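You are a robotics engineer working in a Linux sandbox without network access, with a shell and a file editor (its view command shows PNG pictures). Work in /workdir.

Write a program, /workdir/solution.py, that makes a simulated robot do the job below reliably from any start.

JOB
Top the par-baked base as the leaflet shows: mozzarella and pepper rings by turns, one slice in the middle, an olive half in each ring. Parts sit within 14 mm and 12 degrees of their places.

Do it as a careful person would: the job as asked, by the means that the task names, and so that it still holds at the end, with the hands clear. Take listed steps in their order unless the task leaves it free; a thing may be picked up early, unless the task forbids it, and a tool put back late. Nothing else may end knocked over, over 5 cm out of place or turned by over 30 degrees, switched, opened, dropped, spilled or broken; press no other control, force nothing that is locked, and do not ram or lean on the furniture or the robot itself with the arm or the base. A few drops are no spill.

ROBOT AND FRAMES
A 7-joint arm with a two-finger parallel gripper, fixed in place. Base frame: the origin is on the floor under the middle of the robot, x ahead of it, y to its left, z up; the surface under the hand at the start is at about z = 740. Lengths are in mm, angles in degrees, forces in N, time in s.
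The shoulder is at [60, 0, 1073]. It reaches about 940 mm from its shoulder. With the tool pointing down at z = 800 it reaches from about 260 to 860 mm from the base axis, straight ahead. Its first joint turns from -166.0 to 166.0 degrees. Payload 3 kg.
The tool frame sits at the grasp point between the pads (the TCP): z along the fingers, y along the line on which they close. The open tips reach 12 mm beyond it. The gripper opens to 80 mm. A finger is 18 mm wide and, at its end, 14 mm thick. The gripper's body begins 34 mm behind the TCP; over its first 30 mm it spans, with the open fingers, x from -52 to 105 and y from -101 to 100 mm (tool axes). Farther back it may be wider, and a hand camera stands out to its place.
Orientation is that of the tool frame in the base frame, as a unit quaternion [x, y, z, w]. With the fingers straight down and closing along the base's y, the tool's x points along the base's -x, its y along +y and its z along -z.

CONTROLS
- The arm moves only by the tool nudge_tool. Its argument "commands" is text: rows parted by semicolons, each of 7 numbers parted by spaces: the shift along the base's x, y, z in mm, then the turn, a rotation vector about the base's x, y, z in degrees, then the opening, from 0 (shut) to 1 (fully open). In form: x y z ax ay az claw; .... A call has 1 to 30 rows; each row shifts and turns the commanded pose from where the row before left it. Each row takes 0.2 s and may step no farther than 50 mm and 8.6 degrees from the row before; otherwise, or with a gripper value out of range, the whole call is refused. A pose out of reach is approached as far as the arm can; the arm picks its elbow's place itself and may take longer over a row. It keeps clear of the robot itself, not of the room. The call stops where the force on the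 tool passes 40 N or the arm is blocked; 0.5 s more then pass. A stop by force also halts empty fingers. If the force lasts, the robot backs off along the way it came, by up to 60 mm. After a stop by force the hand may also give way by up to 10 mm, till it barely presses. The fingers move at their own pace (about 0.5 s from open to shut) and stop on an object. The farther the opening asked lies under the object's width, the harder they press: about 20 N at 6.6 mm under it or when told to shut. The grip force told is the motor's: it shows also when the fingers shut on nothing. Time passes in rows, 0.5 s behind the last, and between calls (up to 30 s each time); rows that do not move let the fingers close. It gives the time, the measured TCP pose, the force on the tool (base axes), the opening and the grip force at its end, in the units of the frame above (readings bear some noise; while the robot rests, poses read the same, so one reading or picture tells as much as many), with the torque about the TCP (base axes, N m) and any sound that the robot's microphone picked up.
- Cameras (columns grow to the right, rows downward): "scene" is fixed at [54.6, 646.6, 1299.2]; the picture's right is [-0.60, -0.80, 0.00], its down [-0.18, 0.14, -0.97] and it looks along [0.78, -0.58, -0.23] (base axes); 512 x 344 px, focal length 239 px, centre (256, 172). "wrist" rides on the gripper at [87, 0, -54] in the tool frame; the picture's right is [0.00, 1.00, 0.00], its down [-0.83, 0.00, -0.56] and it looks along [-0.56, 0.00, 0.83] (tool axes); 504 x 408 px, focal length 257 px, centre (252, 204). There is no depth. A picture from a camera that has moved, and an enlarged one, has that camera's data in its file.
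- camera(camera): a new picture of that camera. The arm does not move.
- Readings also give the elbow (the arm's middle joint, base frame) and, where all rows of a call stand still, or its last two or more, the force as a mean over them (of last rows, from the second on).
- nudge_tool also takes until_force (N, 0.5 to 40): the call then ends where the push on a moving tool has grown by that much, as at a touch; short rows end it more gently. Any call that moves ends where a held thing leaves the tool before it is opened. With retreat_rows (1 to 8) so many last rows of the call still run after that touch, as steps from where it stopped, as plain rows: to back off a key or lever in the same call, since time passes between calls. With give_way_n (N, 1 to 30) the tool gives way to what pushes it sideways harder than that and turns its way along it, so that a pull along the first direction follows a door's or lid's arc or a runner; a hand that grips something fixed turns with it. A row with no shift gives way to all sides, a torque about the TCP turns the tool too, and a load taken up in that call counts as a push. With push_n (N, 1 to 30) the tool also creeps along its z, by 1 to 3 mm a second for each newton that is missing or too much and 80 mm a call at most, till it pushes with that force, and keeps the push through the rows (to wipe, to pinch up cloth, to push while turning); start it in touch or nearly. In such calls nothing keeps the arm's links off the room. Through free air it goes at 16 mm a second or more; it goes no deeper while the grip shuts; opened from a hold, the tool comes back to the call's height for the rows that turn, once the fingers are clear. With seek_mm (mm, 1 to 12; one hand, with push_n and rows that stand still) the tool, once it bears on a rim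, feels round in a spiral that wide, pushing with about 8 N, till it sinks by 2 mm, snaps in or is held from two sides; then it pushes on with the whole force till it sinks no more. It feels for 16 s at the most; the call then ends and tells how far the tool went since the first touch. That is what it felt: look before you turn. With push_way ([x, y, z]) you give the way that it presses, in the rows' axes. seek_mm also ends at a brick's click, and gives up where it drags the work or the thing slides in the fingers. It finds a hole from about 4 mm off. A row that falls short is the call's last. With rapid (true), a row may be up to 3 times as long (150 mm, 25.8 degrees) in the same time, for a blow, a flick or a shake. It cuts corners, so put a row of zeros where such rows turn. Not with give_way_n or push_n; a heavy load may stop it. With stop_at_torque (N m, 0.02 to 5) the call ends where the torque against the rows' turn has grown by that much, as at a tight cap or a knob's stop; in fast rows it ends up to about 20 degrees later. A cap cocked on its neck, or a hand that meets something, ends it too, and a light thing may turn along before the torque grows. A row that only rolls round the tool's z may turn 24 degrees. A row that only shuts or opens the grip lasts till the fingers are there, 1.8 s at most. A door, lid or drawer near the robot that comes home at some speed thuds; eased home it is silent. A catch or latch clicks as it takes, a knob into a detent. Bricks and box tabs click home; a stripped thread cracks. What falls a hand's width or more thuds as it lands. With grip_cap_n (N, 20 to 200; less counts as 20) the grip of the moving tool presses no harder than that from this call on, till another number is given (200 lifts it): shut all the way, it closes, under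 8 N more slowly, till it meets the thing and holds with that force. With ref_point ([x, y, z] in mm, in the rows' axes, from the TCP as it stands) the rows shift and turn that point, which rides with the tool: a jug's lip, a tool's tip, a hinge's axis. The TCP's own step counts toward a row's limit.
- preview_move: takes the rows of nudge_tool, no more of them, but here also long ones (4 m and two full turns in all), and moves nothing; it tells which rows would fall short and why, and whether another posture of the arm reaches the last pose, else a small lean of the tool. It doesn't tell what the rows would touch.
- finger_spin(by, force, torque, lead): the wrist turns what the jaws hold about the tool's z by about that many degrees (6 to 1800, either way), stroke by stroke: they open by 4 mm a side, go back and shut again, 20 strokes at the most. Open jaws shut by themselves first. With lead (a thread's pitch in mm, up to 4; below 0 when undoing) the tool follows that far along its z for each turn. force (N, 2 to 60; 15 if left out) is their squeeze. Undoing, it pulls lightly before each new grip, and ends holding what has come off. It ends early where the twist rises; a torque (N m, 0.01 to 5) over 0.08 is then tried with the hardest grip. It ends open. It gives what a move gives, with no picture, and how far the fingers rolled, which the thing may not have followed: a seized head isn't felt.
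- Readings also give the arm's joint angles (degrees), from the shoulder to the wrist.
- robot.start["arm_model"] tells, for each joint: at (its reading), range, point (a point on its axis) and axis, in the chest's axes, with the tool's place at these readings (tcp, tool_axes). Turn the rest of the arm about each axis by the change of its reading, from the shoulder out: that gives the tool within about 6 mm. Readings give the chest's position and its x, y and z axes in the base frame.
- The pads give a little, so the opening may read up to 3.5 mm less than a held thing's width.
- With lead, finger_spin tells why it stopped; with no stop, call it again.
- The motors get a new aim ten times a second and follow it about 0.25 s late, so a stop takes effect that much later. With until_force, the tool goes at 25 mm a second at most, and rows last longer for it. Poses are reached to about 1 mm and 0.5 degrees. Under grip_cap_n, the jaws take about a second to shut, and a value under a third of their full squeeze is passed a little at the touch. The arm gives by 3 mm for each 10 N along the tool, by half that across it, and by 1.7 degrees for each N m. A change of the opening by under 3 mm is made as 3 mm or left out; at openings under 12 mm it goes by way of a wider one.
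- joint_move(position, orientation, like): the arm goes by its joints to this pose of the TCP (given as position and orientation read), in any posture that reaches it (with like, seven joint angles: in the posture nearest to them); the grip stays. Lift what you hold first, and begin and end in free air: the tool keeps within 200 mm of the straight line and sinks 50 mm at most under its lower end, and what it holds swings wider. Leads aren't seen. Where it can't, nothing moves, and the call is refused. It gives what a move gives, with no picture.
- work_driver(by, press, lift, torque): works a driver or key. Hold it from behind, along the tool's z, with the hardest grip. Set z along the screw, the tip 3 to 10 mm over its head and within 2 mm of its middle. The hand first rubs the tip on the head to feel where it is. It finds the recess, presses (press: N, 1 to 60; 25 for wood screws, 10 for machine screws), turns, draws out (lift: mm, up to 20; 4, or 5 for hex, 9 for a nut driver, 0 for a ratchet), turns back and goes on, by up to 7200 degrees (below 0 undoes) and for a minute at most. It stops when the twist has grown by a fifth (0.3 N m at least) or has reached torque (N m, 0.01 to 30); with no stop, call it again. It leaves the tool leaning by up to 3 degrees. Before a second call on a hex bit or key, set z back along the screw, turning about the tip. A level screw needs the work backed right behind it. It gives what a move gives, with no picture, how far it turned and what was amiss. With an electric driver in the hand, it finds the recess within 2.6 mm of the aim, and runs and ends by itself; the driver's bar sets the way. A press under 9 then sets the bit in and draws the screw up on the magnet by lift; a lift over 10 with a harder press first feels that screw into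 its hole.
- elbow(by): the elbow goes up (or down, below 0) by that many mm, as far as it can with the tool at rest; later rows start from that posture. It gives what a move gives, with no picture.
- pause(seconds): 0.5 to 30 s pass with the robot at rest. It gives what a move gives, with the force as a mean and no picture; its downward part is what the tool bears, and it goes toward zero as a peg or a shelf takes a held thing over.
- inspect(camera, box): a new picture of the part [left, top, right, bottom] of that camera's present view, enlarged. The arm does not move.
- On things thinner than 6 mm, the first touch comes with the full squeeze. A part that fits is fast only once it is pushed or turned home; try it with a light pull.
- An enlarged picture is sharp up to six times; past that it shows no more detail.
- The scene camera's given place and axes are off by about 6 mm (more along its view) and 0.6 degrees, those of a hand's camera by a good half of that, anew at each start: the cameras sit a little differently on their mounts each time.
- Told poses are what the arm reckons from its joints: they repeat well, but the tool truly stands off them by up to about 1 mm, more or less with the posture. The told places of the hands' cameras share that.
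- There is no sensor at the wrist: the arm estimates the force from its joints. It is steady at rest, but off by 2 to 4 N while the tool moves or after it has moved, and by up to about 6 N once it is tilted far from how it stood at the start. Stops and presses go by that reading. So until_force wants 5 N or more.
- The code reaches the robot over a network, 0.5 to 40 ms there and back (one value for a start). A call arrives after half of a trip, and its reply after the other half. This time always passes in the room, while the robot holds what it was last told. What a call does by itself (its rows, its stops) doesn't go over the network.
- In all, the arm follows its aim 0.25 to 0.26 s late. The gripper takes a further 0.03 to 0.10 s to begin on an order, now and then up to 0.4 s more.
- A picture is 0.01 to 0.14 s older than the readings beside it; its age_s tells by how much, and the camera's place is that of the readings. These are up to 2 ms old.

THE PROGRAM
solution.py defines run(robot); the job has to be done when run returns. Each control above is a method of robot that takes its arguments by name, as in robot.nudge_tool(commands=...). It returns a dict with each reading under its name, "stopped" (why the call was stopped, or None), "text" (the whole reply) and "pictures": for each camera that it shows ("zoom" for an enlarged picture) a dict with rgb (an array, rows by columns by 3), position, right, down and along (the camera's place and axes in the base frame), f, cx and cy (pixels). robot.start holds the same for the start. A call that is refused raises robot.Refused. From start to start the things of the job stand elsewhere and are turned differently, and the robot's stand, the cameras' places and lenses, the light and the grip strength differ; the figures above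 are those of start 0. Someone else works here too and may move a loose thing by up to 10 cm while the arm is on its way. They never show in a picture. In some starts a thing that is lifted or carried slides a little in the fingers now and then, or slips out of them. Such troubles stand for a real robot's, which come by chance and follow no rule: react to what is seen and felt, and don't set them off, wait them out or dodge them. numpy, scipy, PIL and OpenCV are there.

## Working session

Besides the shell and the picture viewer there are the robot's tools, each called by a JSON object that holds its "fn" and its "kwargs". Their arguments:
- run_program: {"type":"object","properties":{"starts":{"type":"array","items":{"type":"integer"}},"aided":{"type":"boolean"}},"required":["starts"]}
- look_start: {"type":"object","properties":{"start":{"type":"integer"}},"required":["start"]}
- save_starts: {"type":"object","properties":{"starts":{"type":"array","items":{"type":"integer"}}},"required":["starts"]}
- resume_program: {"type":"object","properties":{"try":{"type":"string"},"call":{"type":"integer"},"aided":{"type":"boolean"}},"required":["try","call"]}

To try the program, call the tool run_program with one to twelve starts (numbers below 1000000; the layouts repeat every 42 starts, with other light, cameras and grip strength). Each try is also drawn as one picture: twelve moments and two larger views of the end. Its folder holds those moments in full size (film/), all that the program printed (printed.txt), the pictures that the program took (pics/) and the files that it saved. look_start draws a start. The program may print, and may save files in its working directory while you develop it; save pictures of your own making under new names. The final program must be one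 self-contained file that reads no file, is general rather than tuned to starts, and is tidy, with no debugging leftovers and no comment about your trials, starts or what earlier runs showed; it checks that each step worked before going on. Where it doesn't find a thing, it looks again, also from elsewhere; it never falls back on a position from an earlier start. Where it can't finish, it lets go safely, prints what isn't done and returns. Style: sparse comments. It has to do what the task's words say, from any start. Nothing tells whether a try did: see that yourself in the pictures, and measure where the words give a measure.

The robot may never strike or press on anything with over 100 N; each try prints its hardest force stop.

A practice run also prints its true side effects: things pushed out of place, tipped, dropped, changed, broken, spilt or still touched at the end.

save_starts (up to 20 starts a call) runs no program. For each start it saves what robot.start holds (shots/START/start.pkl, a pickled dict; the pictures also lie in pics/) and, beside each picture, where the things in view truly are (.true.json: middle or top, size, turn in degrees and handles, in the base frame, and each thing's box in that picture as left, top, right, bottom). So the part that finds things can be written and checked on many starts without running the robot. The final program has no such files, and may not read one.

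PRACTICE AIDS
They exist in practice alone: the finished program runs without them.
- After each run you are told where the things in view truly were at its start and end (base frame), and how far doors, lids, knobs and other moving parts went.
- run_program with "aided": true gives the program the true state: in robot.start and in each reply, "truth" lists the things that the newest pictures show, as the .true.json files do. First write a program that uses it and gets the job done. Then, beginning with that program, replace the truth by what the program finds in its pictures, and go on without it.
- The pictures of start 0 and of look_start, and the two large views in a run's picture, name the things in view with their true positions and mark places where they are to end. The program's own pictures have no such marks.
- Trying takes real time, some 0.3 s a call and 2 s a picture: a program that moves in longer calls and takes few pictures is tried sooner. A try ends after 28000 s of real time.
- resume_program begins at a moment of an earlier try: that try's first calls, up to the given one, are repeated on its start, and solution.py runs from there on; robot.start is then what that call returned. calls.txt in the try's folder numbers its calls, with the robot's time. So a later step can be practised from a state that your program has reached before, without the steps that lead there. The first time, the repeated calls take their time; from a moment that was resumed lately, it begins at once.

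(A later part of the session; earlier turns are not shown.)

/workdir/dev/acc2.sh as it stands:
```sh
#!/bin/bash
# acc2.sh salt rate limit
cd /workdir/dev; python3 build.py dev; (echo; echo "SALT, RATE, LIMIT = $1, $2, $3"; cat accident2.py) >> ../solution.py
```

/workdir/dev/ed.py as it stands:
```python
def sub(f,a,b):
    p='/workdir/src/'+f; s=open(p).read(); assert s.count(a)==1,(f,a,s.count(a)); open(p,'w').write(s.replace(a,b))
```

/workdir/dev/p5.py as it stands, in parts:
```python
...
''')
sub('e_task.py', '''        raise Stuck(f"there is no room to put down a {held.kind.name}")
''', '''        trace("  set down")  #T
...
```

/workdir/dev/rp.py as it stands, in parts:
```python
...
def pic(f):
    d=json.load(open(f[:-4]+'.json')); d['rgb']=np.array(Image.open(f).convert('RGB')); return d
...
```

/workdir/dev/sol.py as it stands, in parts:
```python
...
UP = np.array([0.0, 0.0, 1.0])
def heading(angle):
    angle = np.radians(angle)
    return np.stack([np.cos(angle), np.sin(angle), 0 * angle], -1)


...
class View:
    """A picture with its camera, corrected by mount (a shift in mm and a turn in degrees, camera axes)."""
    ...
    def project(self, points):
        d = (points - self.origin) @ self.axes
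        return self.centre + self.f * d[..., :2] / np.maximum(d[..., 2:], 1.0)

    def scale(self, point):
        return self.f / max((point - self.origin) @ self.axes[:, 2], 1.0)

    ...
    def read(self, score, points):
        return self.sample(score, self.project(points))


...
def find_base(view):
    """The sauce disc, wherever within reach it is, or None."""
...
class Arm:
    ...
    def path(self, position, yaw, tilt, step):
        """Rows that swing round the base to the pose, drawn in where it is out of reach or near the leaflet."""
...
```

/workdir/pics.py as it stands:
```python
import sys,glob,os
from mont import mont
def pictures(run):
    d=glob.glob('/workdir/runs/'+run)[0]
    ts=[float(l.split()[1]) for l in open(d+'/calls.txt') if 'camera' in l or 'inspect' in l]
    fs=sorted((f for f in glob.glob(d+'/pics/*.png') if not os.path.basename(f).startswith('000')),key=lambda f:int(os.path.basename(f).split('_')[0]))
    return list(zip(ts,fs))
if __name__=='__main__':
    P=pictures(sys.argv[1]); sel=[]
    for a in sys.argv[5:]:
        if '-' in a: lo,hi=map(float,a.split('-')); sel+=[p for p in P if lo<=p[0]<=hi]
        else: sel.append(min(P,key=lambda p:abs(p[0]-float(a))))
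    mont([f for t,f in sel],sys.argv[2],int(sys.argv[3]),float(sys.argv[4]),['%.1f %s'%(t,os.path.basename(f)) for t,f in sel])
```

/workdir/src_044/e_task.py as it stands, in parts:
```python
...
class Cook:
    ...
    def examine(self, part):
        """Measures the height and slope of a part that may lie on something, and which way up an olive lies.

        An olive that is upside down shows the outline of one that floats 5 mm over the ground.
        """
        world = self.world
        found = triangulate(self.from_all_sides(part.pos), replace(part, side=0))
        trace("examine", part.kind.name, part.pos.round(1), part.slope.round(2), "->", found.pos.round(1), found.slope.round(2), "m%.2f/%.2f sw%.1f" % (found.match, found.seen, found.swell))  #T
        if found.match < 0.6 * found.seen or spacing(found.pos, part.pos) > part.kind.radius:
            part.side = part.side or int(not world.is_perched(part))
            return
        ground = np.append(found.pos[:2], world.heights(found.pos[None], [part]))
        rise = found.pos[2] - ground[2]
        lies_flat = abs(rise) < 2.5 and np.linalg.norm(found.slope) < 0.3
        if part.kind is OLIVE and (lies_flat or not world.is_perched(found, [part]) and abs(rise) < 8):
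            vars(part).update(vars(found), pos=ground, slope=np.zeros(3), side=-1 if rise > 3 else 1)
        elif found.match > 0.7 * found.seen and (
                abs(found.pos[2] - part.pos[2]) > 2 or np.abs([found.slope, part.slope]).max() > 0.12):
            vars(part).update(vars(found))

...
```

{"fn": "run_program", "kwargs": {"starts": [12,101,104,108,111,115,117,120]}}

```text
start 12: the program ran to its end; ended at 751 s after 524 calls; force stops 0; side effects: none; picture: runs/045_start12/film.png
truly, at the start (base frame, mm): mozzarella slice middle [622.0, 228.0, 749.0], turned -43.0 degrees; mozzarella slice middle [661.0, 309.0, 749.0], turned 55.0 degrees; mozzarella slice middle [707.0, 231.0, 749.0], turned 11.0 degrees; mozzarella slice middle [747.0, 312.0, 749.0], turned 173.0 degrees; mozzarella slice middle [792.0, 234.0, 749.0], turned -160.0 degrees; green pepper ring middle [800.0, -249.0, 748.0], turned 46.0 degrees; green pepper ring middle [803.0, -329.0, 748.0], turned 94.0 degrees; green pepper ring middle [720.0, -252.0, 748.0], turned 27.0 degrees; green pepper ring middle [723.0, -332.0, 748.0], turned 19.0 degrees; black olive half middle [658.0, -259.0, 749.0], turned 180.0 degrees; black olive half middle [660.0, -329.0, 749.0], turned 170.0 degrees; black olive half middle [612.0, -276.0, 749.0], turned 52.0 degrees; black olive half middle [623.0, -371.0, 749.0], turned 58.0 degrees; black tray middle [705.0, 271.0, 745.0], turned -88.0 degrees; par-baked base middle [712.0, -20.0, 759.0], turned -90.0 degrees; round serving board middle [712.0, -20.0, 746.0], turned -90.0 degrees
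truly, at the end (base frame, mm): mozzarella slice middle [764.0, 36.0, 764.0], turned -47.0 degrees; mozzarella slice middle [657.0, 32.0, 764.0], turned -11.0 degrees; mozzarella slice middle [712.0, -19.0, 764.0], turned -2.0 degrees; mozzarella slice middle [767.0, -74.0, 764.0], turned 115.0 degrees; mozzarella slice middle [659.0, -76.0, 764.0], turned -14.0 degrees; green pepper ring middle [789.0, -17.0, 763.0], turned 91.0 degrees; green pepper ring middle [716.0, -93.0, 763.0], turned 1.0 degrees; green pepper ring middle [710.0, 57.0, 763.0], turned 92.0 degrees; green pepper ring middle [636.0, -23.0, 763.0], turned 2.0 degrees; black olive half middle [709.0, 56.0, 764.0], turned -87.0 degrees; black olive half middle [787.0, -17.0, 764.0], turned -86.0 degrees; black olive half middle [637.0, -25.0, 764.0], turned -91.0 degrees; black olive half middle [715.0, -97.0, 764.0], turned 91.0 degrees; par-baked base middle [712.0, -20.0, 759.0], turned -90.0 degrees; round serving board middle [712.0, -20.0, 746.0], turned -90.0 degrees

start 101: the program ran to its end; ended at 547 s after 396 calls; force stops 0; side effects: none; picture: runs/045_start101/film.png
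truly, at the start (base frame, mm): mozzarella slice middle [579.0, 220.0, 749.0], turned -138.0 degrees; mozzarella slice middle [637.0, 303.0, 749.0], turned 54.0 degrees; mozzarella slice middle [682.0, 224.0, 749.0], turned 11.0 degrees; mozzarella slice middle [723.0, 305.0, 749.0], turned 172.0 degrees; mozzarella slice middle [767.0, 226.0, 749.0], turned -161.0 degrees; green pepper ring middle [752.0, -250.0, 748.0], turned 44.0 degrees; green pepper ring middle [752.0, -330.0, 748.0], turned 92.0 degrees; green pepper ring middle [672.0, -250.0, 748.0], turned 26.0 degrees; green pepper ring middle [672.0, -330.0, 748.0], turned 17.0 degrees; black olive half middle [609.0, -255.0, 749.0], turned 178.0 degrees; black olive half middle [606.0, -399.0, 745.0], turned -50.0 degrees; black olive half middle [544.0, -263.0, 749.0], turned -101.0 degrees; black olive half middle [567.0, -325.0, 749.0], turned 165.0 degrees; white tray middle [667.0, -290.0, 745.0], turned -90.0 degrees
truly, at the end (base frame, mm): mozzarella slice middle [716.0, -73.0, 764.0], turned 177.0 degrees; mozzarella slice middle [717.0, 34.0, 764.0], turned 39.0 degrees; mozzarella slice middle [661.0, -20.0, 764.0], turned -5.0 degrees; mozzarella slice middle [608.0, -74.0, 764.0], turned 165.0 degrees; mozzarella slice middle [610.0, 34.0, 764.0], turned 146.0 degrees; green pepper ring middle [661.0, -95.0, 763.0], turned 90.0 degrees; green pepper ring middle [586.0, -20.0, 763.0], turned 90.0 degrees; green pepper ring middle [663.0, 57.0, 763.0], turned 90.0 degrees; green pepper ring middle [739.0, -20.0, 763.0], turned 0.0 degrees; black olive half middle [663.0, 56.0, 764.0], turned -89.0 degrees; black olive half middle [739.0, -20.0, 764.0], turned -88.0 degrees; black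 olive half middle [661.0, -96.0, 764.0], turned -85.0 degrees; black olive half middle [585.0, -20.0, 764.0], turned -91.0 degrees; par-baked base middle [662.0, -20.0, 759.0], turned -90.0 degrees; round serving board middle [662.0, -20.0, 746.0], turned -90.0 degrees; white tray middle [668.0, -290.0, 745.0], turned -90.0 degrees

start 104: the program ran to its end; ended at 710 s after 502 calls; force stops 0; side effects: none; picture: runs/045_start104/film.png
truly, at the start (base frame, mm): mozzarella slice middle [594.0, 168.0, 749.0], turned -47.0 degrees; mozzarella slice middle [638.0, 246.0, 749.0], turned 51.0 degrees; mozzarella slice middle [678.0, 164.0, 749.0], turned 7.0 degrees; mozzarella slice middle [724.0, 243.0, 749.0], turned 169.0 degrees; mozzarella slice middle [763.0, 161.0, 749.0], turned -164.0 degrees; green pepper ring middle [752.0, -300.0, 748.0], turned 45.0 degrees; green pepper ring middle [752.0, -380.0, 748.0], turned 92.0 degrees; green pepper ring middle [672.0, -300.0, 748.0], turned 26.0 degrees; green pepper ring middle [672.0, -380.0, 748.0], turned 17.0 degrees; black olive half middle [609.0, -305.0, 749.0], turned 178.0 degrees; black olive half middle [609.0, -375.0, 749.0], turned 168.0 degrees; black olive half middle [544.0, -309.0, 749.0], turned -101.0 degrees
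truly, at the end (base frame, mm): mozzarella slice middle [716.0, -122.0, 764.0], turned -100.0 degrees; mozzarella slice middle [716.0, -17.0, 764.0], turned 33.0 degrees; mozzarella slice middle [609.0, -125.0, 764.0], turned -5.0 degrees; mozzarella slice middle [663.0, -69.0, 764.0], turned 165.0 degrees; mozzarella slice middle [610.0, -16.0, 764.0], turned 146.0 degrees; green pepper ring middle [587.0, -70.0, 763.0], turned 89.0 degrees; green pepper ring middle [663.0, -145.0, 763.0], turned 90.0 degrees; green pepper ring middle [663.0, 6.0, 763.0], turned 90.0 degrees; green pepper ring middle [739.0, -69.0, 763.0], turned 0.0 degrees; black olive half middle [664.0, 5.0, 764.0], turned -90.0 degrees; black olive half middle [588.0, -70.0, 764.0], turned -92.0 degrees; black olive half middle [664.0, -143.0, 764.0], turned 88.0 degrees; black olive half middle [739.0, -69.0, 764.0], turned 92.0 degrees; par-baked base middle [662.0, -70.0, 759.0], turned -90.0 degrees; round serving board middle [662.0, -70.0, 746.0], turned -90.0 degrees; black tray middle [680.0, 204.0, 745.0], turned -92.0 degrees

start 108: the program ran to its end; ended at 472 s after 351 calls; force stops 0; side effects: none; picture: runs/045_start108/film.png
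truly, at the start (base frame, mm): mozzarella slice middle [578.0, 204.0, 749.0], turned -40.0 degrees; mozzarella slice middle [614.0, 287.0, 749.0], turned 58.0 degrees; mozzarella slice middle [663.0, 211.0, 749.0], turned 14.0 degrees; mozzarella slice middle [699.0, 294.0, 749.0], turned 176.0 degrees; mozzarella slice middle [748.0, 218.0, 749.0], turned -157.0 degrees; green pepper ring middle [753.0, -247.0, 748.0], turned 47.0 degrees; green pepper ring middle [757.0, -327.0, 748.0], turned 95.0 degrees; green pepper ring middle [673.0, -251.0, 748.0], turned 28.0 degrees; green pepper ring middle [677.0, -331.0, 748.0], turned 20.0 degrees; black olive half middle [610.0, -259.0, 749.0], turned -179.0 degrees; black olive half middle [613.0, -329.0, 749.0], turned 171.0 degrees; black olive half middle [568.0, -261.0, 749.0], turned 169.0 degrees; black olive half middle [554.0, -303.0, 749.0], turned -124.0 degrees; par-baked base middle [662.0, -20.0, 759.0], turned -90.0 degrees; round serving board middle [662.0, -20.0, 746.0], turned -90.0 degrees
truly, at the end (base frame, mm): mozzarella slice middle [716.0, -75.0, 764.0], turned -100.0 degrees; mozzarella slice middle [716.0, 34.0, 764.0], turned 35.0 degrees; mozzarella slice middle [663.0, -21.0, 764.0], turned 2.0 degrees; mozzarella slice middle [609.0, -76.0, 764.0], turned 169.0 degrees; mozzarella slice middle [607.0, 32.0, 764.0], turned 151.0 degrees; green pepper ring middle [662.0, 56.0, 763.0], turned 91.0 degrees; green pepper ring middle [586.0, -21.0, 763.0], turned 91.0 degrees; green pepper ring middle [739.0, -18.0, 763.0], turned 91.0 degrees; green pepper ring middle [664.0, -96.0, 763.0], turned 92.0 degrees; black olive half middle [661.0, 55.0, 764.0], turned -90.0 degrees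; black olive half middle [663.0, -96.0, 764.0], turned 91.0 degrees; black olive half middle [738.0, -18.0, 764.0], turned -88.0 degrees; black olive half middle [585.0, -23.0, 764.0], turned -89.0 degrees; par-baked base middle [662.0, -20.0, 759.0], turned -90.0 degrees; round serving board middle [662.0, -20.0, 746.0], turned -90.0 degrees; black tray middle [660.0, 251.0, 745.0], turned -85.0 degrees

start 111: the program ran to its end; ended at 582 s after 415 calls; force stops 0; side effects: none; picture: runs/045_start111/film.png
truly, at the start (base frame, mm): mozzarella slice middle [574.0, 156.0, 749.0], turned -45.0 degrees; mozzarella slice middle [616.0, 236.0, 749.0], turned 53.0 degrees; mozzarella slice middle [659.0, 156.0, 749.0], turned 9.0 degrees; mozzarella slice middle [702.0, 235.0, 749.0], turned 171.0 degrees; mozzarella slice middle [744.0, 155.0, 749.0], turned -162.0 degrees; green pepper ring middle [752.0, -300.0, 748.0], turned 44.0 degrees; green pepper ring middle [752.0, -380.0, 748.0], turned 92.0 degrees; green pepper ring middle [672.0, -300.0, 748.0], turned 26.0 degrees; green pepper ring middle [672.0, -380.0, 748.0], turned 17.0 degrees; black olive half middle [604.0, -284.0, 749.0], turned 102.0 degrees; black olive half middle [609.0, -375.0, 749.0], turned 168.0 degrees; black olive half middle [567.0, -305.0, 749.0], turned 167.0 degrees; black olive half middle [546.0, -419.0, 749.0], turned 144.0 degrees; par-baked base middle [662.0, -70.0, 759.0], turned -90.0 degrees; round serving board middle [662.0, -70.0, 746.0], turned -90.0 degrees; white tray middle [667.0, -340.0, 745.0], turned -90.0 degrees
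truly, at the end (base frame, mm): mozzarella slice middle [716.0, -124.0, 764.0], turned -102.0 degrees; mozzarella slice middle [717.0, -16.0, 764.0], turned 35.0 degrees; mozzarella slice middle [608.0, -17.0, 764.0], turned -65.0 degrees; mozzarella slice middle [609.0, -124.0, 764.0], turned 156.0 degrees; mozzarella slice middle [662.0, -70.0, 764.0], turned 160.0 degrees; green pepper ring middle [587.0, -69.0, 763.0], turned 89.0 degrees; green pepper ring middle [737.0, -71.0, 763.0], turned 90.0 degrees; green pepper ring middle [663.0, 6.0, 763.0], turned 90.0 degrees; green pepper ring middle [662.0, -148.0, 763.0], turned 0.0 degrees; black olive half middle [661.0, -148.0, 764.0], turned 91.0 degrees; black olive half middle [661.0, 8.0, 764.0], turned -90.0 degrees; black olive half middle [585.0, -71.0, 764.0], turned -92.0 degrees; black olive half middle [737.0, -71.0, 764.0], turned 84.0 degrees; par-baked base middle [662.0, -70.0, 759.0], turned -90.0 degrees; round serving board middle [662.0, -70.0, 746.0], turned -90.0 degrees; black tray middle [659.0, 196.0, 745.0], turned -90.0 degrees

start 115: the program ran to its end; ended at 466 s after 345 calls; force stops 0; side effects: none; picture: runs/045_start115/film.png
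truly, at the start (base frame, mm): mozzarella slice middle [585.0, 261.0, 749.0], turned -42.0 degrees; mozzarella slice middle [624.0, 343.0, 749.0], turned 56.0 degrees; mozzarella slice middle [670.0, 265.0, 749.0], turned 12.0 degrees; mozzarella slice middle [710.0, 347.0, 749.0], turned 174.0 degrees; mozzarella slice middle [755.0, 269.0, 749.0], turned -159.0 degrees; green pepper ring middle [772.0, -174.0, 748.0], turned -48.0 degrees; green pepper ring middle [754.0, -275.0, 748.0], turned 89.0 degrees; green pepper ring middle [678.0, -191.0, 748.0], turned 23.0 degrees; green pepper ring middle [674.0, -271.0, 748.0], turned 14.0 degrees; black olive half middle [614.0, -194.0, 749.0], turned 176.0 degrees; black olive half middle [588.0, -348.0, 745.0], turned 13.0 degrees; black olive half middle [574.0, -223.0, 749.0], turned -73.0 degrees; black olive half middle [554.0, -267.0, 749.0], turned -109.0 degrees; black tray middle [668.0, 305.0, 745.0], turned -87.0 degrees; par-baked base middle [662.0, 30.0, 759.0], turned -90.0 degrees; round serving board middle [662.0, 30.0, 746.0], turned -90.0 degrees
truly, at the end (base frame, mm): mozzarella slice middle [717.0, -22.0, 764.0], turned -109.0 degrees; mozzarella slice middle [715.0, 86.0, 764.0], turned 41.0 degrees; mozzarella slice middle [609.0, 83.0, 764.0], turned -55.0 degrees; mozzarella slice middle [662.0, 31.0, 764.0], turned 168.0 degrees; mozzarella slice middle [609.0, -23.0, 764.0], turned -91.0 degrees; green pepper ring middle [663.0, -46.0, 763.0], turned 1.0 degrees; green pepper ring middle [660.0, 107.0, 763.0], turned 91.0 degrees; green pepper ring middle [741.0, 35.0, 763.0], turned 91.0 degrees; green pepper ring middle [587.0, 30.0, 763.0], turned 1.0 degrees; black olive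 half middle [660.0, 101.0, 764.0], turned -91.0 degrees; black olive half middle [663.0, -47.0, 764.0], turned 89.0 degrees; black olive half middle [740.0, 33.0, 764.0], turned -91.0 degrees; black olive half middle [587.0, 29.0, 764.0], turned -92.0 degrees; par-baked base middle [662.0, 30.0, 759.0], turned -90.0 degrees; round serving board middle [662.0, 30.0, 746.0], turned -90.0 degrees; white tray middle [671.0, -231.0, 745.0], turned -92.0 degrees

start 117: the program ran to its end; ended at 497 s after 376 calls; force stops 0; side effects: none; picture: runs/045_start117/film.png
truly, at the start (base frame, mm): mozzarella slice middle [579.0, 215.0, 749.0], turned -42.0 degrees; mozzarella slice middle [618.0, 297.0, 749.0], turned 56.0 degrees; mozzarella slice middle [664.0, 219.0, 749.0], turned 12.0 degrees; mozzarella slice middle [704.0, 301.0, 749.0], turned 174.0 degrees; mozzarella slice middle [749.0, 223.0, 749.0], turned -159.0 degrees; green pepper ring middle [766.0, -248.0, 748.0], turned 41.0 degrees; green pepper ring middle [761.0, -328.0, 748.0], turned 89.0 degrees; green pepper ring middle [686.0, -244.0, 748.0], turned 22.0 degrees; green pepper ring middle [682.0, -324.0, 748.0], turned 14.0 degrees; black olive half middle [623.0, -245.0, 749.0], turned 175.0 degrees; black olive half middle [619.0, -315.0, 749.0], turned 165.0 degrees; black olive half middle [581.0, -243.0, 749.0], turned 163.0 degrees; black olive half middle [578.0, -289.0, 749.0], turned -89.0 degrees; par-baked base middle [662.0, -20.0, 759.0], turned -90.0 degrees; round serving board middle [662.0, -20.0, 746.0], turned -90.0 degrees; white tray middle [679.0, -283.0, 745.0], turned -93.0 degrees
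truly, at the end (base frame, mm): mozzarella slice middle [716.0, -75.0, 764.0], turned -102.0 degrees; mozzarella slice middle [716.0, 32.0, 764.0], turned 33.0 degrees; mozzarella slice middle [661.0, -22.0, 764.0], turned -4.0 degrees; mozzarella slice middle [608.0, -75.0, 764.0], turned 159.0 degrees; mozzarella slice middle [608.0, 32.0, 764.0], turned 134.0 degrees; green pepper ring middle [663.0, 56.0, 763.0], turned 90.0 degrees; green pepper ring middle [587.0, -21.0, 763.0], turned 91.0 degrees; green pepper ring middle [739.0, -21.0, 763.0], turned 90.0 degrees; green pepper ring middle [662.0, -96.0, 763.0], turned -1.0 degrees; black olive half middle [739.0, -24.0, 764.0], turned -89.0 degrees; black olive half middle [663.0, 55.0, 764.0], turned -89.0 degrees; black olive half middle [588.0, -22.0, 764.0], turned -90.0 degrees; black olive half middle [662.0, -97.0, 764.0], turned -89.0 degrees; par-baked base middle [662.0, -20.0, 759.0], turned -90.0 degrees; round serving board middle [662.0, -20.0, 746.0], turned -90.0 degrees; black tray middle [663.0, 259.0, 745.0], turned -87.0 degrees

start 120: the program ran to its end; ended at 723 s after 510 calls; force stops 0; side effects: none; picture: runs/045_start120/film.png
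truly, at the start (base frame, mm): mozzarella slice middle [572.0, 322.0, 749.0], turned -46.0 degrees; mozzarella slice middle [615.0, 401.0, 749.0], turned 52.0 degrees; mozzarella slice middle [657.0, 320.0, 749.0], turned 8.0 degrees; mozzarella slice middle [701.0, 400.0, 749.0], turned 170.0 degrees; mozzarella slice middle [742.0, 319.0, 749.0], turned -163.0 degrees; green pepper ring middle [758.0, -167.0, 748.0], turned 46.0 degrees; green pepper ring middle [760.0, -247.0, 748.0], turned 93.0 degrees; green pepper ring middle [678.0, -169.0, 748.0], turned 27.0 degrees; green pepper ring middle [680.0, -249.0, 748.0], turned 19.0 degrees; black olive half middle [616.0, -204.0, 749.0], turned -149.0 degrees; black olive half middle [617.0, -246.0, 749.0], turned 170.0 degrees; black olive half middle [582.0, -132.0, 749.0], turned -50.0 degrees; black olive half middle [575.0, -247.0, 749.0], turned 167.0 degrees; par-baked base middle [662.0, 80.0, 759.0], turned -90.0 degrees; round serving board middle [662.0, 80.0, 746.0], turned -90.0 degrees; white tray middle [674.0, -209.0, 745.0], turned -88.0 degrees
truly, at the end (base frame, mm): mozzarella slice middle [714.0, 135.0, 764.0], turned -59.0 degrees; mozzarella slice middle [718.0, 27.0, 764.0], turned -28.0 degrees; mozzarella slice middle [661.0, 81.0, 764.0], turned -4.0 degrees; mozzarella slice middle [606.0, 133.0, 764.0], turned 104.0 degrees; mozzarella slice middle [608.0, 25.0, 764.0], turned -168.0 degrees; green pepper ring middle [660.0, 158.0, 763.0], turned 92.0 degrees; green pepper ring middle [586.0, 79.0, 763.0], turned 91.0 degrees; green pepper ring middle [662.0, 3.0, 763.0], turned 97.0 degrees; green pepper ring middle [737.0, 83.0, 763.0], turned 1.0 degrees; black olive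 half middle [585.0, 78.0, 764.0], turned -88.0 degrees; black olive half middle [659.0, 157.0, 764.0], turned -87.0 degrees; black olive half middle [662.0, 4.0, 764.0], turned -86.0 degrees; black olive half middle [737.0, 81.0, 764.0], turned -83.0 degrees; par-baked base middle [662.0, 80.0, 759.0], turned -90.0 degrees; round serving board middle [662.0, 80.0, 746.0], turned -90.0 degrees; white tray middle [674.0, -209.0, 745.0], turned -88.0 degrees
```

```bash
cd /workdir; cat > finals.py <<'EOF'
"""finals.py PREFIX cols : crop of the base in each run's last wrist picture"""
import sys,glob; sys.path.insert(0,'/workdir/dev')
from rp import *
from PIL import ImageDraw
tiles=[]
for d in sorted(glob.glob('/workdir/runs/%s_start*'%sys.argv[1])):
    f=max(glob.glob(d+'/pics/*wrist.png'),key=lambda s:int(s.split('/')[-1].split('_')[0]))
    v=View(pic(f)); b=find_base(v); c=v.project(b.pos); r=122*v.scale(b.pos)
    im=Image.fromarray(v.picture['rgb']).transform((390,390),Image.EXTENT,(c[0]-r,c[1]-r,c[0]+r,c[1]+r),Image.BICUBIC)
    ImageDraw.Draw(im).text((3,3),d.split('/')[-1],fill=(0,0,0)); tiles.append(im)
n=int(sys.argv[2]); out=Image.new('RGB',(390*n,390*((len(tiles)+n-1)//n)))
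for i,im in enumerate(tiles): out.paste(im,(390*(i%n),390*(i//n)))
out.save('/tmp/z.png')
EOF
python3 finals.py 045 4; for d in runs/045_*; do echo "== $d $(cat $d/printed.txt)"; grep -E "ACCID|examine|roll|push|search|LOST|hover failed|pick pepper" $d/trace.txt | awk '/ACCID/{f=1} f' | sed -e 's/olive half//; s/pepper //; s/  */ /g; s/\[0\. 0\. 0\.\]//; s/(array.*//' | cut -c1-110; done
```

```text
== runs/045_start101 
271.6 ACCIDENT near [ 705. -120. 794.] row 10/16
278.5 LOST
294.4 examine [ 708.1 -115.7 759. ]  -> [ 707.2 -116.8 762. ] [ 0.16 -0.42 0. ] m1.00/1.00 sw-0.1
296.4 push [ 707.7 -117.3 762. ] 
324.6 examine [ 692.4 -113. 759. ]  -> [ 692.3 -113.4 758.8] [-0.03 -0.06 0. ] m0.96/1.00 sw-0.1
329.6 push [ 692.2 -113.2 759. ] None
341.2 examine ring [662.3 -94.6 759. ]  -> [662.9 -94.6 759.1] [ 0.03 -0. 0. ] m1.00/1.00 sw0.6
349.7 pick ring [662. -93.9 759. ] yaw 90 m1.00 grip -45/-20 w58/42.0 c2.3 now [ 0.3 -0.4] 0.97/1.00
391.8 pick ring [ 618.4 -255.5 744. ] yaw 90 m1.00 grip -45/0 w58/42.0 c0.1 now [-0.1 -0.3] 1.00/1.00
415.5 examine [ 677.4 -319.8 744. ]  -> [ 677.3 -319.9 743.8] [-0.06 -0.03 0. ] m1.00/1.00 sw-0.0
448.0 examine [ 606.7 -399.7 740. ]  -> [ 606.4 -399.1 739.9] [-0.03 -0.05 0. ] m0.95/1.00 sw-0.1
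477.5 examine [ 618.5 -260.9 744. ]  -> [ 618.3 -260.6 743.5] [ 0.01 -0.03 0. ] m1.00/1.00 sw-0.0
498.1 push [ 545.1 -262.5 744. ] 
522.4 examine [ 563.7 -262.9 744. ]  -> [ 563.6 -262.9 743.8] [-0.04 -0.03 0. ] m1.00/1.00 sw-0.0
== runs/045_start104 
265.4 ACCIDENT near [ 670. -130. 794.] row 9/16
272.5 LOST
289.4 examine [ 671.7 -135.5 759. ]  -> [ 670.1 -135.3 764.2] [0.28 0.4 0. ] m0.98/1.00 sw0.0
298.9 pick ring [ 665.8 -146.3 759. ] yaw 90 m1.00 grip 45/-35 w53/42.0 c3.7 now [-0.2 0.3] 1.00/1.00
324.1 examine [ 670. -135.7 764.2] [0.28 0.4 0. ] -> [ 671.6 -133.9 759. ] [-0.02 -0.02 0. ] m1.00/1.00 sw-0.1
352.0 pick ring [ 638.1 -369.4 744. ] yaw 90 m1.00 grip -45/0 w58/42.0 c0.1 now [0. 0.4] 1.00/1.00
401.3 examine [ 696.4 -310.8 744. ]  -> [ 696.7 -310.9 743.5] [ 0.01 -0.01 0. ] m1.00/1.00 sw0.1
434.8 examine [ 520.2 -394.4 740. ]  -> [ 520.4 -394.7 739.7] [-0.01 -0.03 0. ] m1.00/1.00 sw0.1
465.7 examine [ 618.2 -309.3 744. ]  -> [ 618.7 -309.5 743.7] [ 0.01 -0.04 0. ] m1.00/1.00 sw0.1
490.2 push [ 546.4 -307.8 744. ] 
514.7 examine [ 558.7 -308.9 744. ]  -> [ 558.7 -309.1 743.7] [-0.03 -0.01 0. ] m1.00/1.00 sw0.1
525.4 ACCIDENT near [ 652. -170. 795.] row 6/9
531.1 LOST
546.1 examine [ 639.5 -171.2 759. ]  -> [ 638. -173.4 764.4] [-0.02 -0.24 0. ] m0.90/1.00 sw-0.1
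548.9 push [ 637.8 -173.1 764.4] 
576.6 examine [ 623.5 -163.5 759. ]  -> [ 621.8 -161.3 764.3] [ 0.02 -0.1 0. ] m0.82/1.00 sw0.0
579.5 push [ 621.6 -161.5 764.3] None
609.0 examine [ 599. -307.5 744. ]  -> [ 597.5 -310.2 749.4] [-0.03 -0.03 0. ] m0.84/1.00 sw0.1
612.4 roll [ 597.8 -310.1 744. ] -60.216358273883486
638.0 examine [ 619.2 -341.2 744. ]  -> [ 619.3 -341.7 743.7] [ 0.02 -0.01 0. ] m1.00/1.00 sw0.1
647.9 ACCIDENT near [ 652. -231. 794.] row 4/9
653.6 LOST
669.5 examine [ 653.5 -225. 740. ]  -> [ 653.7 -224.9 739.6] [0.08 0.01 0. ] m0.91/1.00 sw-0.0
684.0 LOST
699.7 examine [ 664.4 -142.6 759. ]  -> [ 664.4 -142.5 758.9] [-0.03 -0.03 0. ] m1.00/1.00 sw0.0
== runs/045_start108 
239.3 ACCIDENT near [663. -1. 794.] row 10/14
245.8 LOST
261.7 examine [662.6 -8.2 769. ]  -> [662.5 -8.3 768.7] [-0.01 -0.04 0. ] m0.99/1.00 sw-0.1
289.8 ACCIDENT near [ 706. -148. 794.] row 8/15
296.5 LOST
330.6 ACCIDENT near [ 586. -166. 795.] row 5/12
336.7 LOST
352.3 examine [ 584.9 -165.5 740. ]  -> [ 584.9 -165.4 740. ] [-0.02 -0.07 0. ] m1.00/1.00 sw-0.2
382.1 examine [ 709. -174.1 740. ]  -> [ 704.4 -176.5 745.3] [-0.05 -0.11 0. ] m0.71/1.00 sw-0.1
383.8 roll [ 704.8 -176.4 740. ] False
411.9 examine [ 598. -273. 744.]  -> [ 597.9 -273. 749. ] [-0.05 -0.08 0. ] m0.72/1.00 sw-0.1
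416.8 roll [ 598.1 -273. 744. ] 66.1163177271616
445.5 examine [ 608.4 -238.6 744. ]  -> [ 608.5 -238.9 743.9] [-0.05 -0.1 0. ] m1.00/1.00 sw-0.1
== runs/045_start111 
242.5 ACCIDENT near [661. 6. 795.] row 14/16
249.7 LOST
265.7 examine [659.5 6.5 759. ]  -> [659.9 6.6 758.9] [ 0.06 -0.01 0. ] m0.92/1.00 sw-0.2
281.9 ACCIDENT near [727. -92. 795.] row 13/16
288.9 LOST
304.5 ACCIDENT near [ 713. -123. 794.] row 7/11
310.6 LOST
326.9 examine [ 708.6 -130.1 769. ]  -> [ 708.4 -129.9 769.1] [-0.07 -0.03 0. ] m1.00/1.00 sw-0.2
358.4 examine [729. -86.5 766.7] [-0.51 -0.51 0. ] -> [728.7 -87.3 766.9] [-0.54 -0.79 0. ] m0.84/1.00 sw-0.3
387.2 examine [729.7 -79.1 759. ]  -> [728.8 -80.3 763.5] [-0.38 -0.48 0. ] m0.78/1.00 sw0.0
396.8 pick ring [735.6 -72.5 759. ] yaw 90 m1.00 grip 45/0 w53/42.0 c2.2 now [-0.4 -0.3] 0.97/1.00
422.3 examine [728.7 -80.3 763.5] [-0.38 -0.48 0. ] -> [728.4 -80.2 759. ] [-0.03 -0.04 0. ] m0.99/1.00 sw-0.3
450.2 pick ring [ 595.9 -309.2 744. ] yaw 90 m0.86 grip -45/0 w58/42.0 c0.1 now [-0.2 -0.1] 0.95/1.00
474.7 examine [ 684.7 -316.5 744. ]  -> [ 684.7 -316.5 743.9] [-0.03 -0.05 0. ] m1.00/1.00 sw-0.2
497.5 push [ 545.6 -422.4 744. ] 
524.5 examine [ 551.1 -414.7 753.9]  -> [ 556. -410.2 744. ] [-0.06 -0.07 0. ] m0.99/1.00 sw-0.1
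527.4 push [ 555.9 -410.2 744. ] 
552.5 examine [ 562.3 -403.5 744. ]  -> [ 562.5 -403.6 743.8] [-0.04 -0.04 0. ] m0.97/1.00 sw-0.2
== runs/045_start115 
268.6 ACCIDENT near [660. 106. 795.] row 13/15
275.5 LOST
292.2 examine [660. 101.3 759. ]  -> [659.9 101.5 759. ] [-0.15 -0.14 0. ] m0.94/1.00 sw-0.2
346.7 examine [ 601.2 -194.6 744. ]  -> [ 601.5 -194.8 743.4] [-0.02 -0.01 0. ] m1.00/1.00 sw0.1
355.8 ACCIDENT near [598. -27. 795.] row 6/10
361.5 LOST
377.9 examine [598.4 -28.6 769. ]  -> [598.5 -28.3 768.5] [-0. 0.01 0. ] m1.00/1.00 sw0.0
410.5 examine [ 586.9 -346.6 740. ]  -> [ 587.4 -346.6 739.6] [-0.02 -0.03 0. ] m1.00/1.00 sw0.0
439.5 examine [ 601.3 -197.6 744. ]  -> [ 601.6 -197.5 743.7] [ 0.01 -0.05 0. ] m1.00/1.00 sw0.1
== runs/045_start117 
240.4 ACCIDENT near [667. -16. 793.] row 10/15
247.2 LOST
262.8 examine [666.6 -22.8 769. ]  -> [666.7 -22.5 769.1] [-0.04 0.01 0. ] m1.00/1.00 sw-0.1
315.2 ACCIDENT near [594. -85. 794.] row 10/16
322.2 LOST
338.1 examine [592.9 -68.5 768.9]  -> [593.2 -68.5 769.2] [ 0.03 -0.06 0. ] m1.00/1.00 sw-0.2
367.2 ACCIDENT near [662. -99. 794.] row 7/9
372.8 LOST
388.7 examine [ 660.6 -105.8 759. ]  -> [ 659.5 -110.3 764.8] [-0.22 -0.56 0. ] m0.94/1.00 sw-0.2
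397.6 pick ring [662.9 -98. 759. ] yaw 90 m1.00 grip 45/0 w53/42.0 c2.8 now [0. 0.] 1.00/1.00
422.6 examine [ 659.6 -110.3 764.8] [-0.22 -0.56 0. ] -> [ 659.2 -111.5 759.1] [-0.04 -0.03 0. ] m1.00/1.00 sw
450.4 pick ring [ 612. -250.1 744. ] yaw 90 m0.92 grip -45/0 w58/42.0 c0.1 now [-0.5 0.3] 0.95/1.00
473.2 examine [ 667.5 -316. 744. ]  -> [ 667.4 -316.1 744.1] [ 0. -0.01 0. ] m1.00/1.00 sw-0.1
== runs/045_start12 
288.1 ACCIDENT near [ 639. -107. 795.] row 6/11
294.1 LOST
309.7 examine [ 638.5 -107.9 766.9]  -> [ 638.1 -108.2 764.7] [-0.46 -0.51 0. ] m0.99/1.00 sw-0.2
337.8 examine [ 637.9 -105.7 764.7] [-0.46 -0.51 0. ] -> [ 638.1 -105.4 763.5] [-0.49 -0.48 0. ] m1.00/1.00 sw
341.6 push [ 637.8 -105.6 763.5] 
369.2 examine [ 650.2 -102.1 759. ]  -> [ 649. -102.7 760.4] [-0.09 -0.23 0. ] m0.95/1.00 sw-0.1
374.3 push [ 650. -102.4 759. ] None
398.3 examine [ 650. -102.9 759. ]  -> [ 649.3 -103.6 761.2] [-0.1 -0.19 0. ] m0.99/1.00 sw-0.1
403.3 push [ 650.1 -103.4 759. ] None
431.0 pick ring [713.3 -94.5 759. ] yaw 92 m1.00 grip 47/0 w53/42.0 c2.3 now [-0.2 -0.1] 1.00/1.00
457.9 examine [ 649.4 -102.4 759. ]  -> [ 649.7 -103.3 760.7] [-0.17 -0.22 0. ] m1.00/1.00 sw-0.1
509.2 pick ring [ 646.4 -261.7 744. ] yaw 93 m1.00 grip 48/0 w58/42.0 c0.1 now [-0.3 -0.2] 1.00/1.00
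547.8 examine [ 726.6 -331.7 744. ]  -> [ 722.4 -335.6 748.8] [-0.01 -0.05 0. ] m0.76/1.00 sw0.1
550.4 roll [ 722.4 -335.9 744. ] -24.8605335971812
577.5 examine [ 687.7 -323.4 744. ]  -> [ 688.1 -323.7 743.4] [-0. -0.02 0. ] m1.00/1.00 sw0.1
586.5 ACCIDENT near [ 677. -157. 794.] row 6/13
592.9 LOST
608.7 examine [ 675.8 -183.8 740. ]  -> [ 674.3 -183.3 744.8] [-0.01 -0.01 0. ] m0.79/1.00 sw0.1
610.4 roll [ 674.5 -183.7 740. ] False
638.8 examine [ 646. -272.6 744. ]  -> [ 646.3 -272.2 748.7] [0. 0.05 0. ] m0.81/1.00 sw0.1
643.7 roll [ 645.8 -272.1 744. ] 60.35646715091835
672.8 examine [ 657.8 -244. 744. ]  -> [ 657.8 -243.8 743.3] [-0.04 -0.08 0. ] m1.00/1.00 sw0.1
684.7 ACCIDENT near [636. -23. 794.] row 13/15
691.5 LOST
707.7 examine [635.4 -24.6 759. ]  -> [635.3 -24.2 758.4] [-0.04 0. 0. ] m0.93/1.00 sw-0.0
724.9 examine [ 625.6 -370.7 744. ]  -> [ 625.9 -370.4 743.2] [ 0.03 -0.03 0. ] m1.00/1.00 sw0.1
== runs/045_start120 
249.7 ACCIDENT near [666. 15. 794.] row 8/15
256.4 LOST
272.7 examine [667. 14.4 759. ]  -> [665.7 15.3 763.5] [0.17 0.36 0. ] m0.87/1.00 sw0.0
281.9 pick ring [663.9 5.5 759. ] yaw 92 m1.00 grip 47/0 w53/42.0 c1.9 now [-0.4 -0.3] 0.95/1.00
307.3 examine [665.8 15.1 763.5] [0.17 0.36 0. ] -> [665.1 13.9 758.6] [-0.03 0.01 0. ] m1.00/1.00 sw-0.1
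336.5 pick ring [ 641.8 -178.8 744. ] yaw 92 m1.00 grip 47/0 w58/42.0 c0.1 now [-0.1 0. ] 1.00/1.00
360.7 ACCIDENT near [672. 40. 794.] row 10/16
367.6 LOST
383.5 examine [672.5 39.1 759. ]  -> [670.8 38.3 762.7] [-0.16 -0.36 0. ] m0.94/1.00 sw-0.0
387.2 push [670.7 37.8 762.7] 
413.2 examine [670.7 38.5 762.7] [-0.16 -0.36 0. ] -> [672.3 40.3 758.5] [-0.03 0.01 0. ] m0.91/1.00 sw-0.1
420.0 push [672.2 40.7 759. ] None
446.2 ACCIDENT near [662. 37. 794.] row 10/16
453.1 LOST
469.8 examine [656.4 50.5 759. ]  -> [654.3 49.6 765. ] [0.02 0.13 0. ] m0.94/1.00 sw-0.1
486.6 examine [ 620.8 -190.7 744. ]  -> [ 621. -191.3 743.2] [ 0.06 -0.03 0. ] m1.00/1.00 sw0.1
518.5 examine [ 699.9 -242.1 744. ]  -> [ 700.4 -241.8 743.8] [-0.04 -0. 0. ] m1.00/1.00 sw0.1
550.3 examine [655. 50.5 764.5] [0. 0.51 0. ] -> [654.2 49.2 765. ] [-0.04 -0.01 0. ] m0.89/1.00 sw-0.0
552.2 push [654. 48.8 765. ] 
582.5 examine [654. 49. 765.] [-0.04 -0.01 0. ] -> [657. 48.6 764.4] [-0.04 0.02 0. ] m0.91/1.00 sw-0.1
584.0 push [654.8 50.4 759. ] None
614.9 examine [ 600.4 -202.2 744. ]  -> [ 599. -205.5 749.2] [-0.06 -0.07 0. ] m1.00/1.00 sw0.1
619.9 roll [ 598.9 -205.3 744. ] 61.287611871705394
648.2 examine [ 613.6 -170.1 744. ]  -> [ 613.5 -169.8 743.9] [-0.01 0.03 0. ] m1.00/1.00 sw0.1
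699.9 examine [ 601.2 -180.2 744. ]  -> [ 601.2 -180.2 743.7] [-0.01 -0.02 0. ] m1.00/1.00 sw0.1
```

View /tmp/z.png

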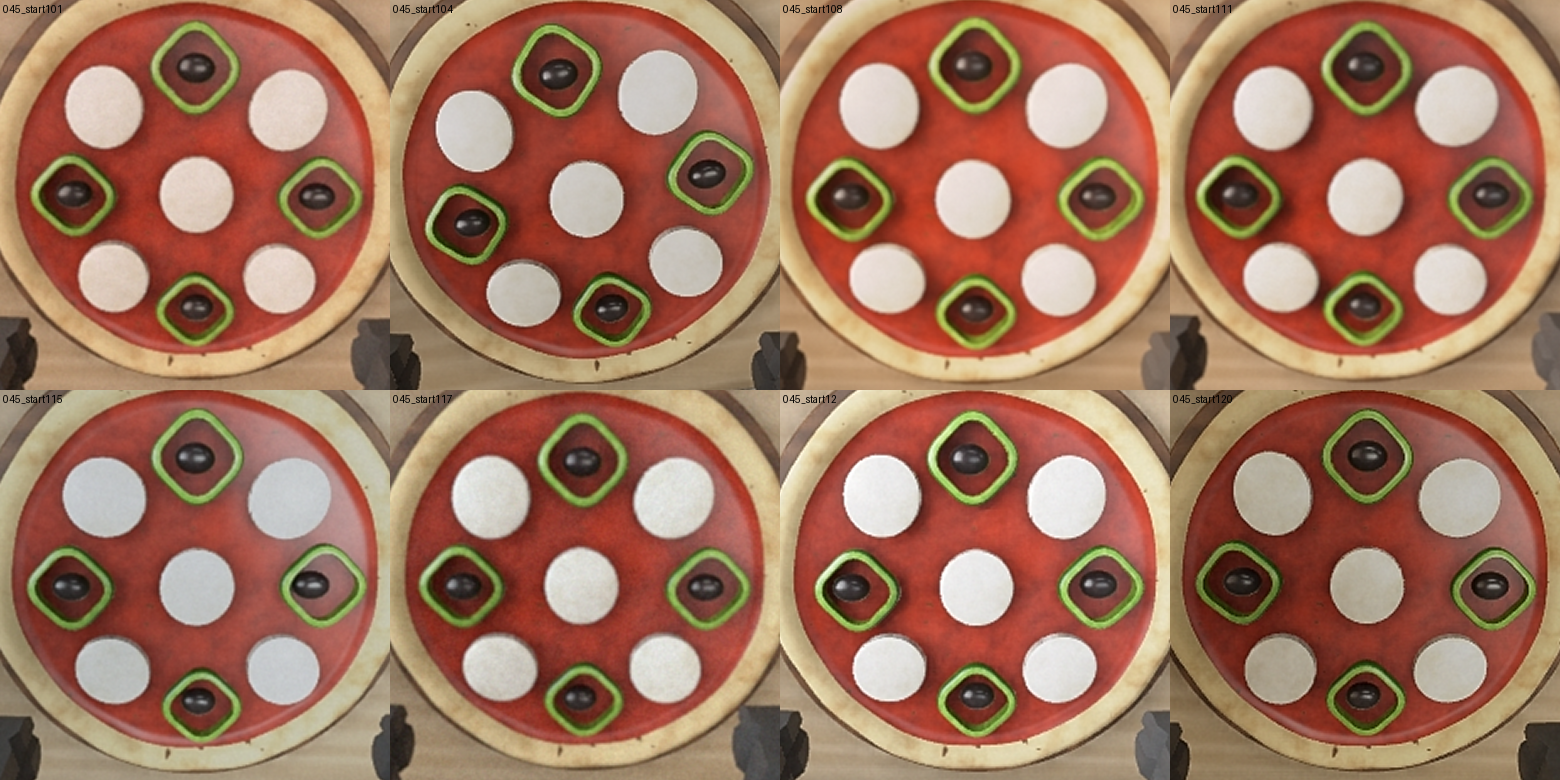

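```bash
cd /workdir; cat > olives_end.py <<'EOF'
"""olives_end.py PREFIX... : crops of the four ring places in each run's last wrist picture"""
import sys,glob; sys.path.insert(0,'/workdir/dev')
from rp import *
from PIL import ImageDraw
rows=[]
for d in sorted(x for p in sys.argv[1:] for x in glob.glob('/workdir/runs/%s_start*'%p)):
    f=max(glob.glob(d+'/pics/*wrist.png'),key=lambda s:int(s.split('/')[-1].split('_')[0]))
    v=View(pic(f)); b=find_base(v)
    row=Image.new('RGB',(4*76+8,76))
    if b:
        a=max(np.arange(0,90,3.0),key=lambda a:np.nansum(v.read(blackness,b.pos+UP*6+76*heading(a+90*np.arange(4.0)[:,None]+np.array([-5,0,5.0])))))
        for k in range(4):
            p=b.pos+UP*5+76*heading(a+90*k); c=v.project(p); r=20*v.scale(p)
            row.paste(Image.fromarray(v.picture['rgb']).transform((76,76),Image.EXTENT,(c[0]-r,c[1]-r,c[0]+r,c[1]+r),Image.BICUBIC),(76*k,0))
    ImageDraw.Draw(row).text((1,1),d.split('start')[-1],fill=(255,255,255)); rows.append(row)
n=4; out=Image.new('RGB',(312*n,78*((len(rows)+n-1)//n)))
for i,im in enumerate(rows): out.paste(im,(312*(i%n),78*(i//n)))
out.save('/tmp/z.png')
EOF
python3 olives_end.py 033 034 037 038
```

```text
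(no output)
```

View /tmp/z.png

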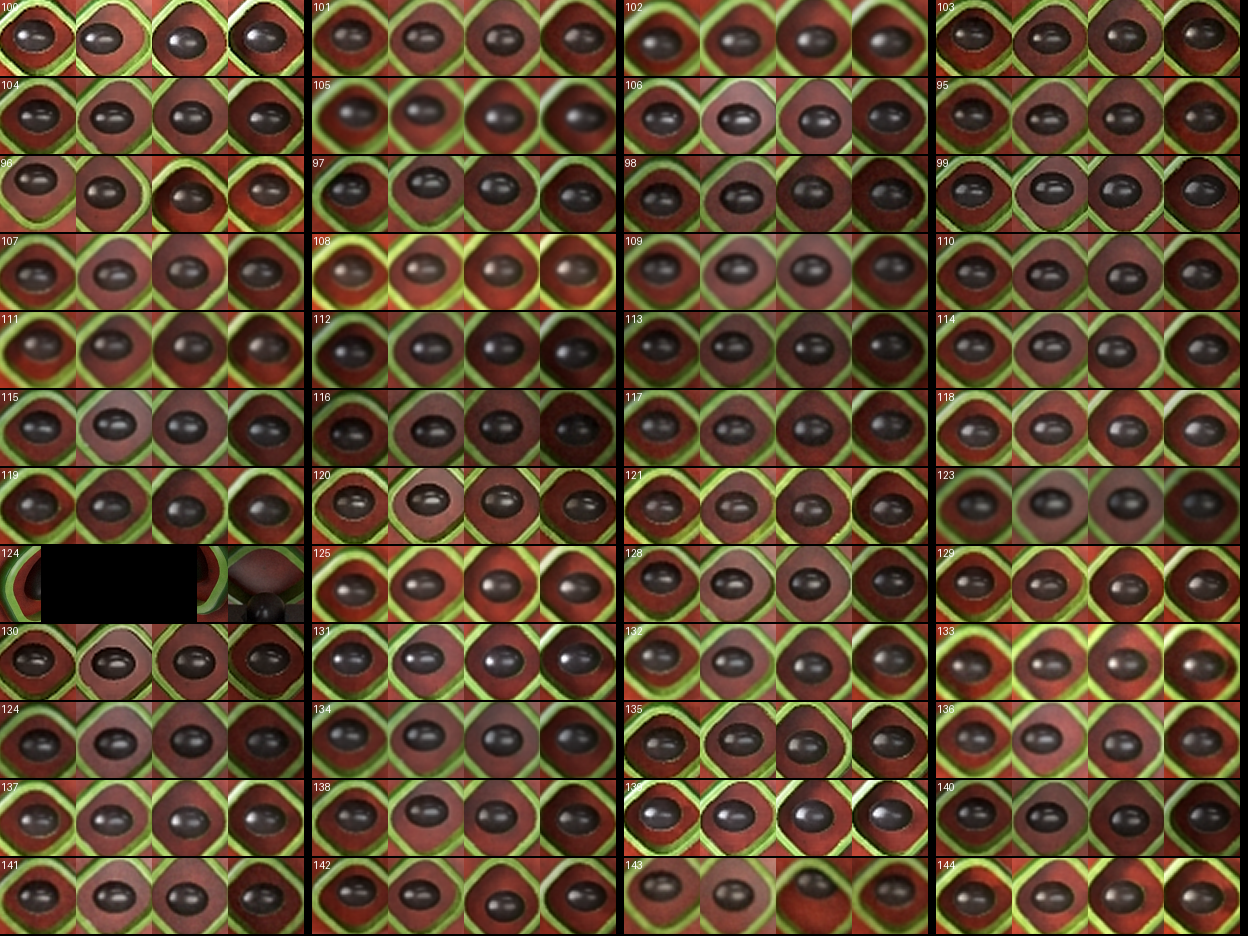

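```bash
cd /workdir; ./acc_show.sh 045_start104 668 702 170; cd dev; cat > e1.py <<'EOF'
from ed import sub
sub('e_task.py','abs(rise) < 2.5 and','abs(rise) < 1.5 and')
EOF
python3 e1.py; ./acc2.sh 23 0.3 2
```

```text
669.5 examine olive [ 653.5 -225. 740. ] [0. 0. 0.] -> [ 653.7 -224.9 739.6] [0.08 0.01 0. ] m0.91/1.00 sw-0.0
673.9 pick olive [ 653.7 -225.3 740. ] yaw 72 m0.98 grip 87/0 w28/14.2 c0.8 now [ 0. -0.5] 1.00/1.00
678.8 hand [-0.6 -1. 13.8] yaw -7.1 m0.44/0.50 sw0.1 True w16.2 F8.6
680.4 STOP stopped in row 4: the held thing left the tool; the commanded pose is now the measured one [ 663.2 -145.1 793.6] [ 663.8 -145.7 793.8] [1.0, -1.9, 0.7]
680.4 hand [-4. 2.1 13.8] yaw 30.6 m0.08/0.45 sw0.1 False w13.8 F0.0
684.0 new olive [ 664.4 -142.6 759. ] [0. 0. 0.] m1.00 sw-0.0 9
699.7 examine olive [ 664.4 -142.6 759. ] [0. 0. 0.] -> [ 664.4 -142.5 758.9] [-0.03 -0.03 0. ] m1.00/1.00 sw0.0
```

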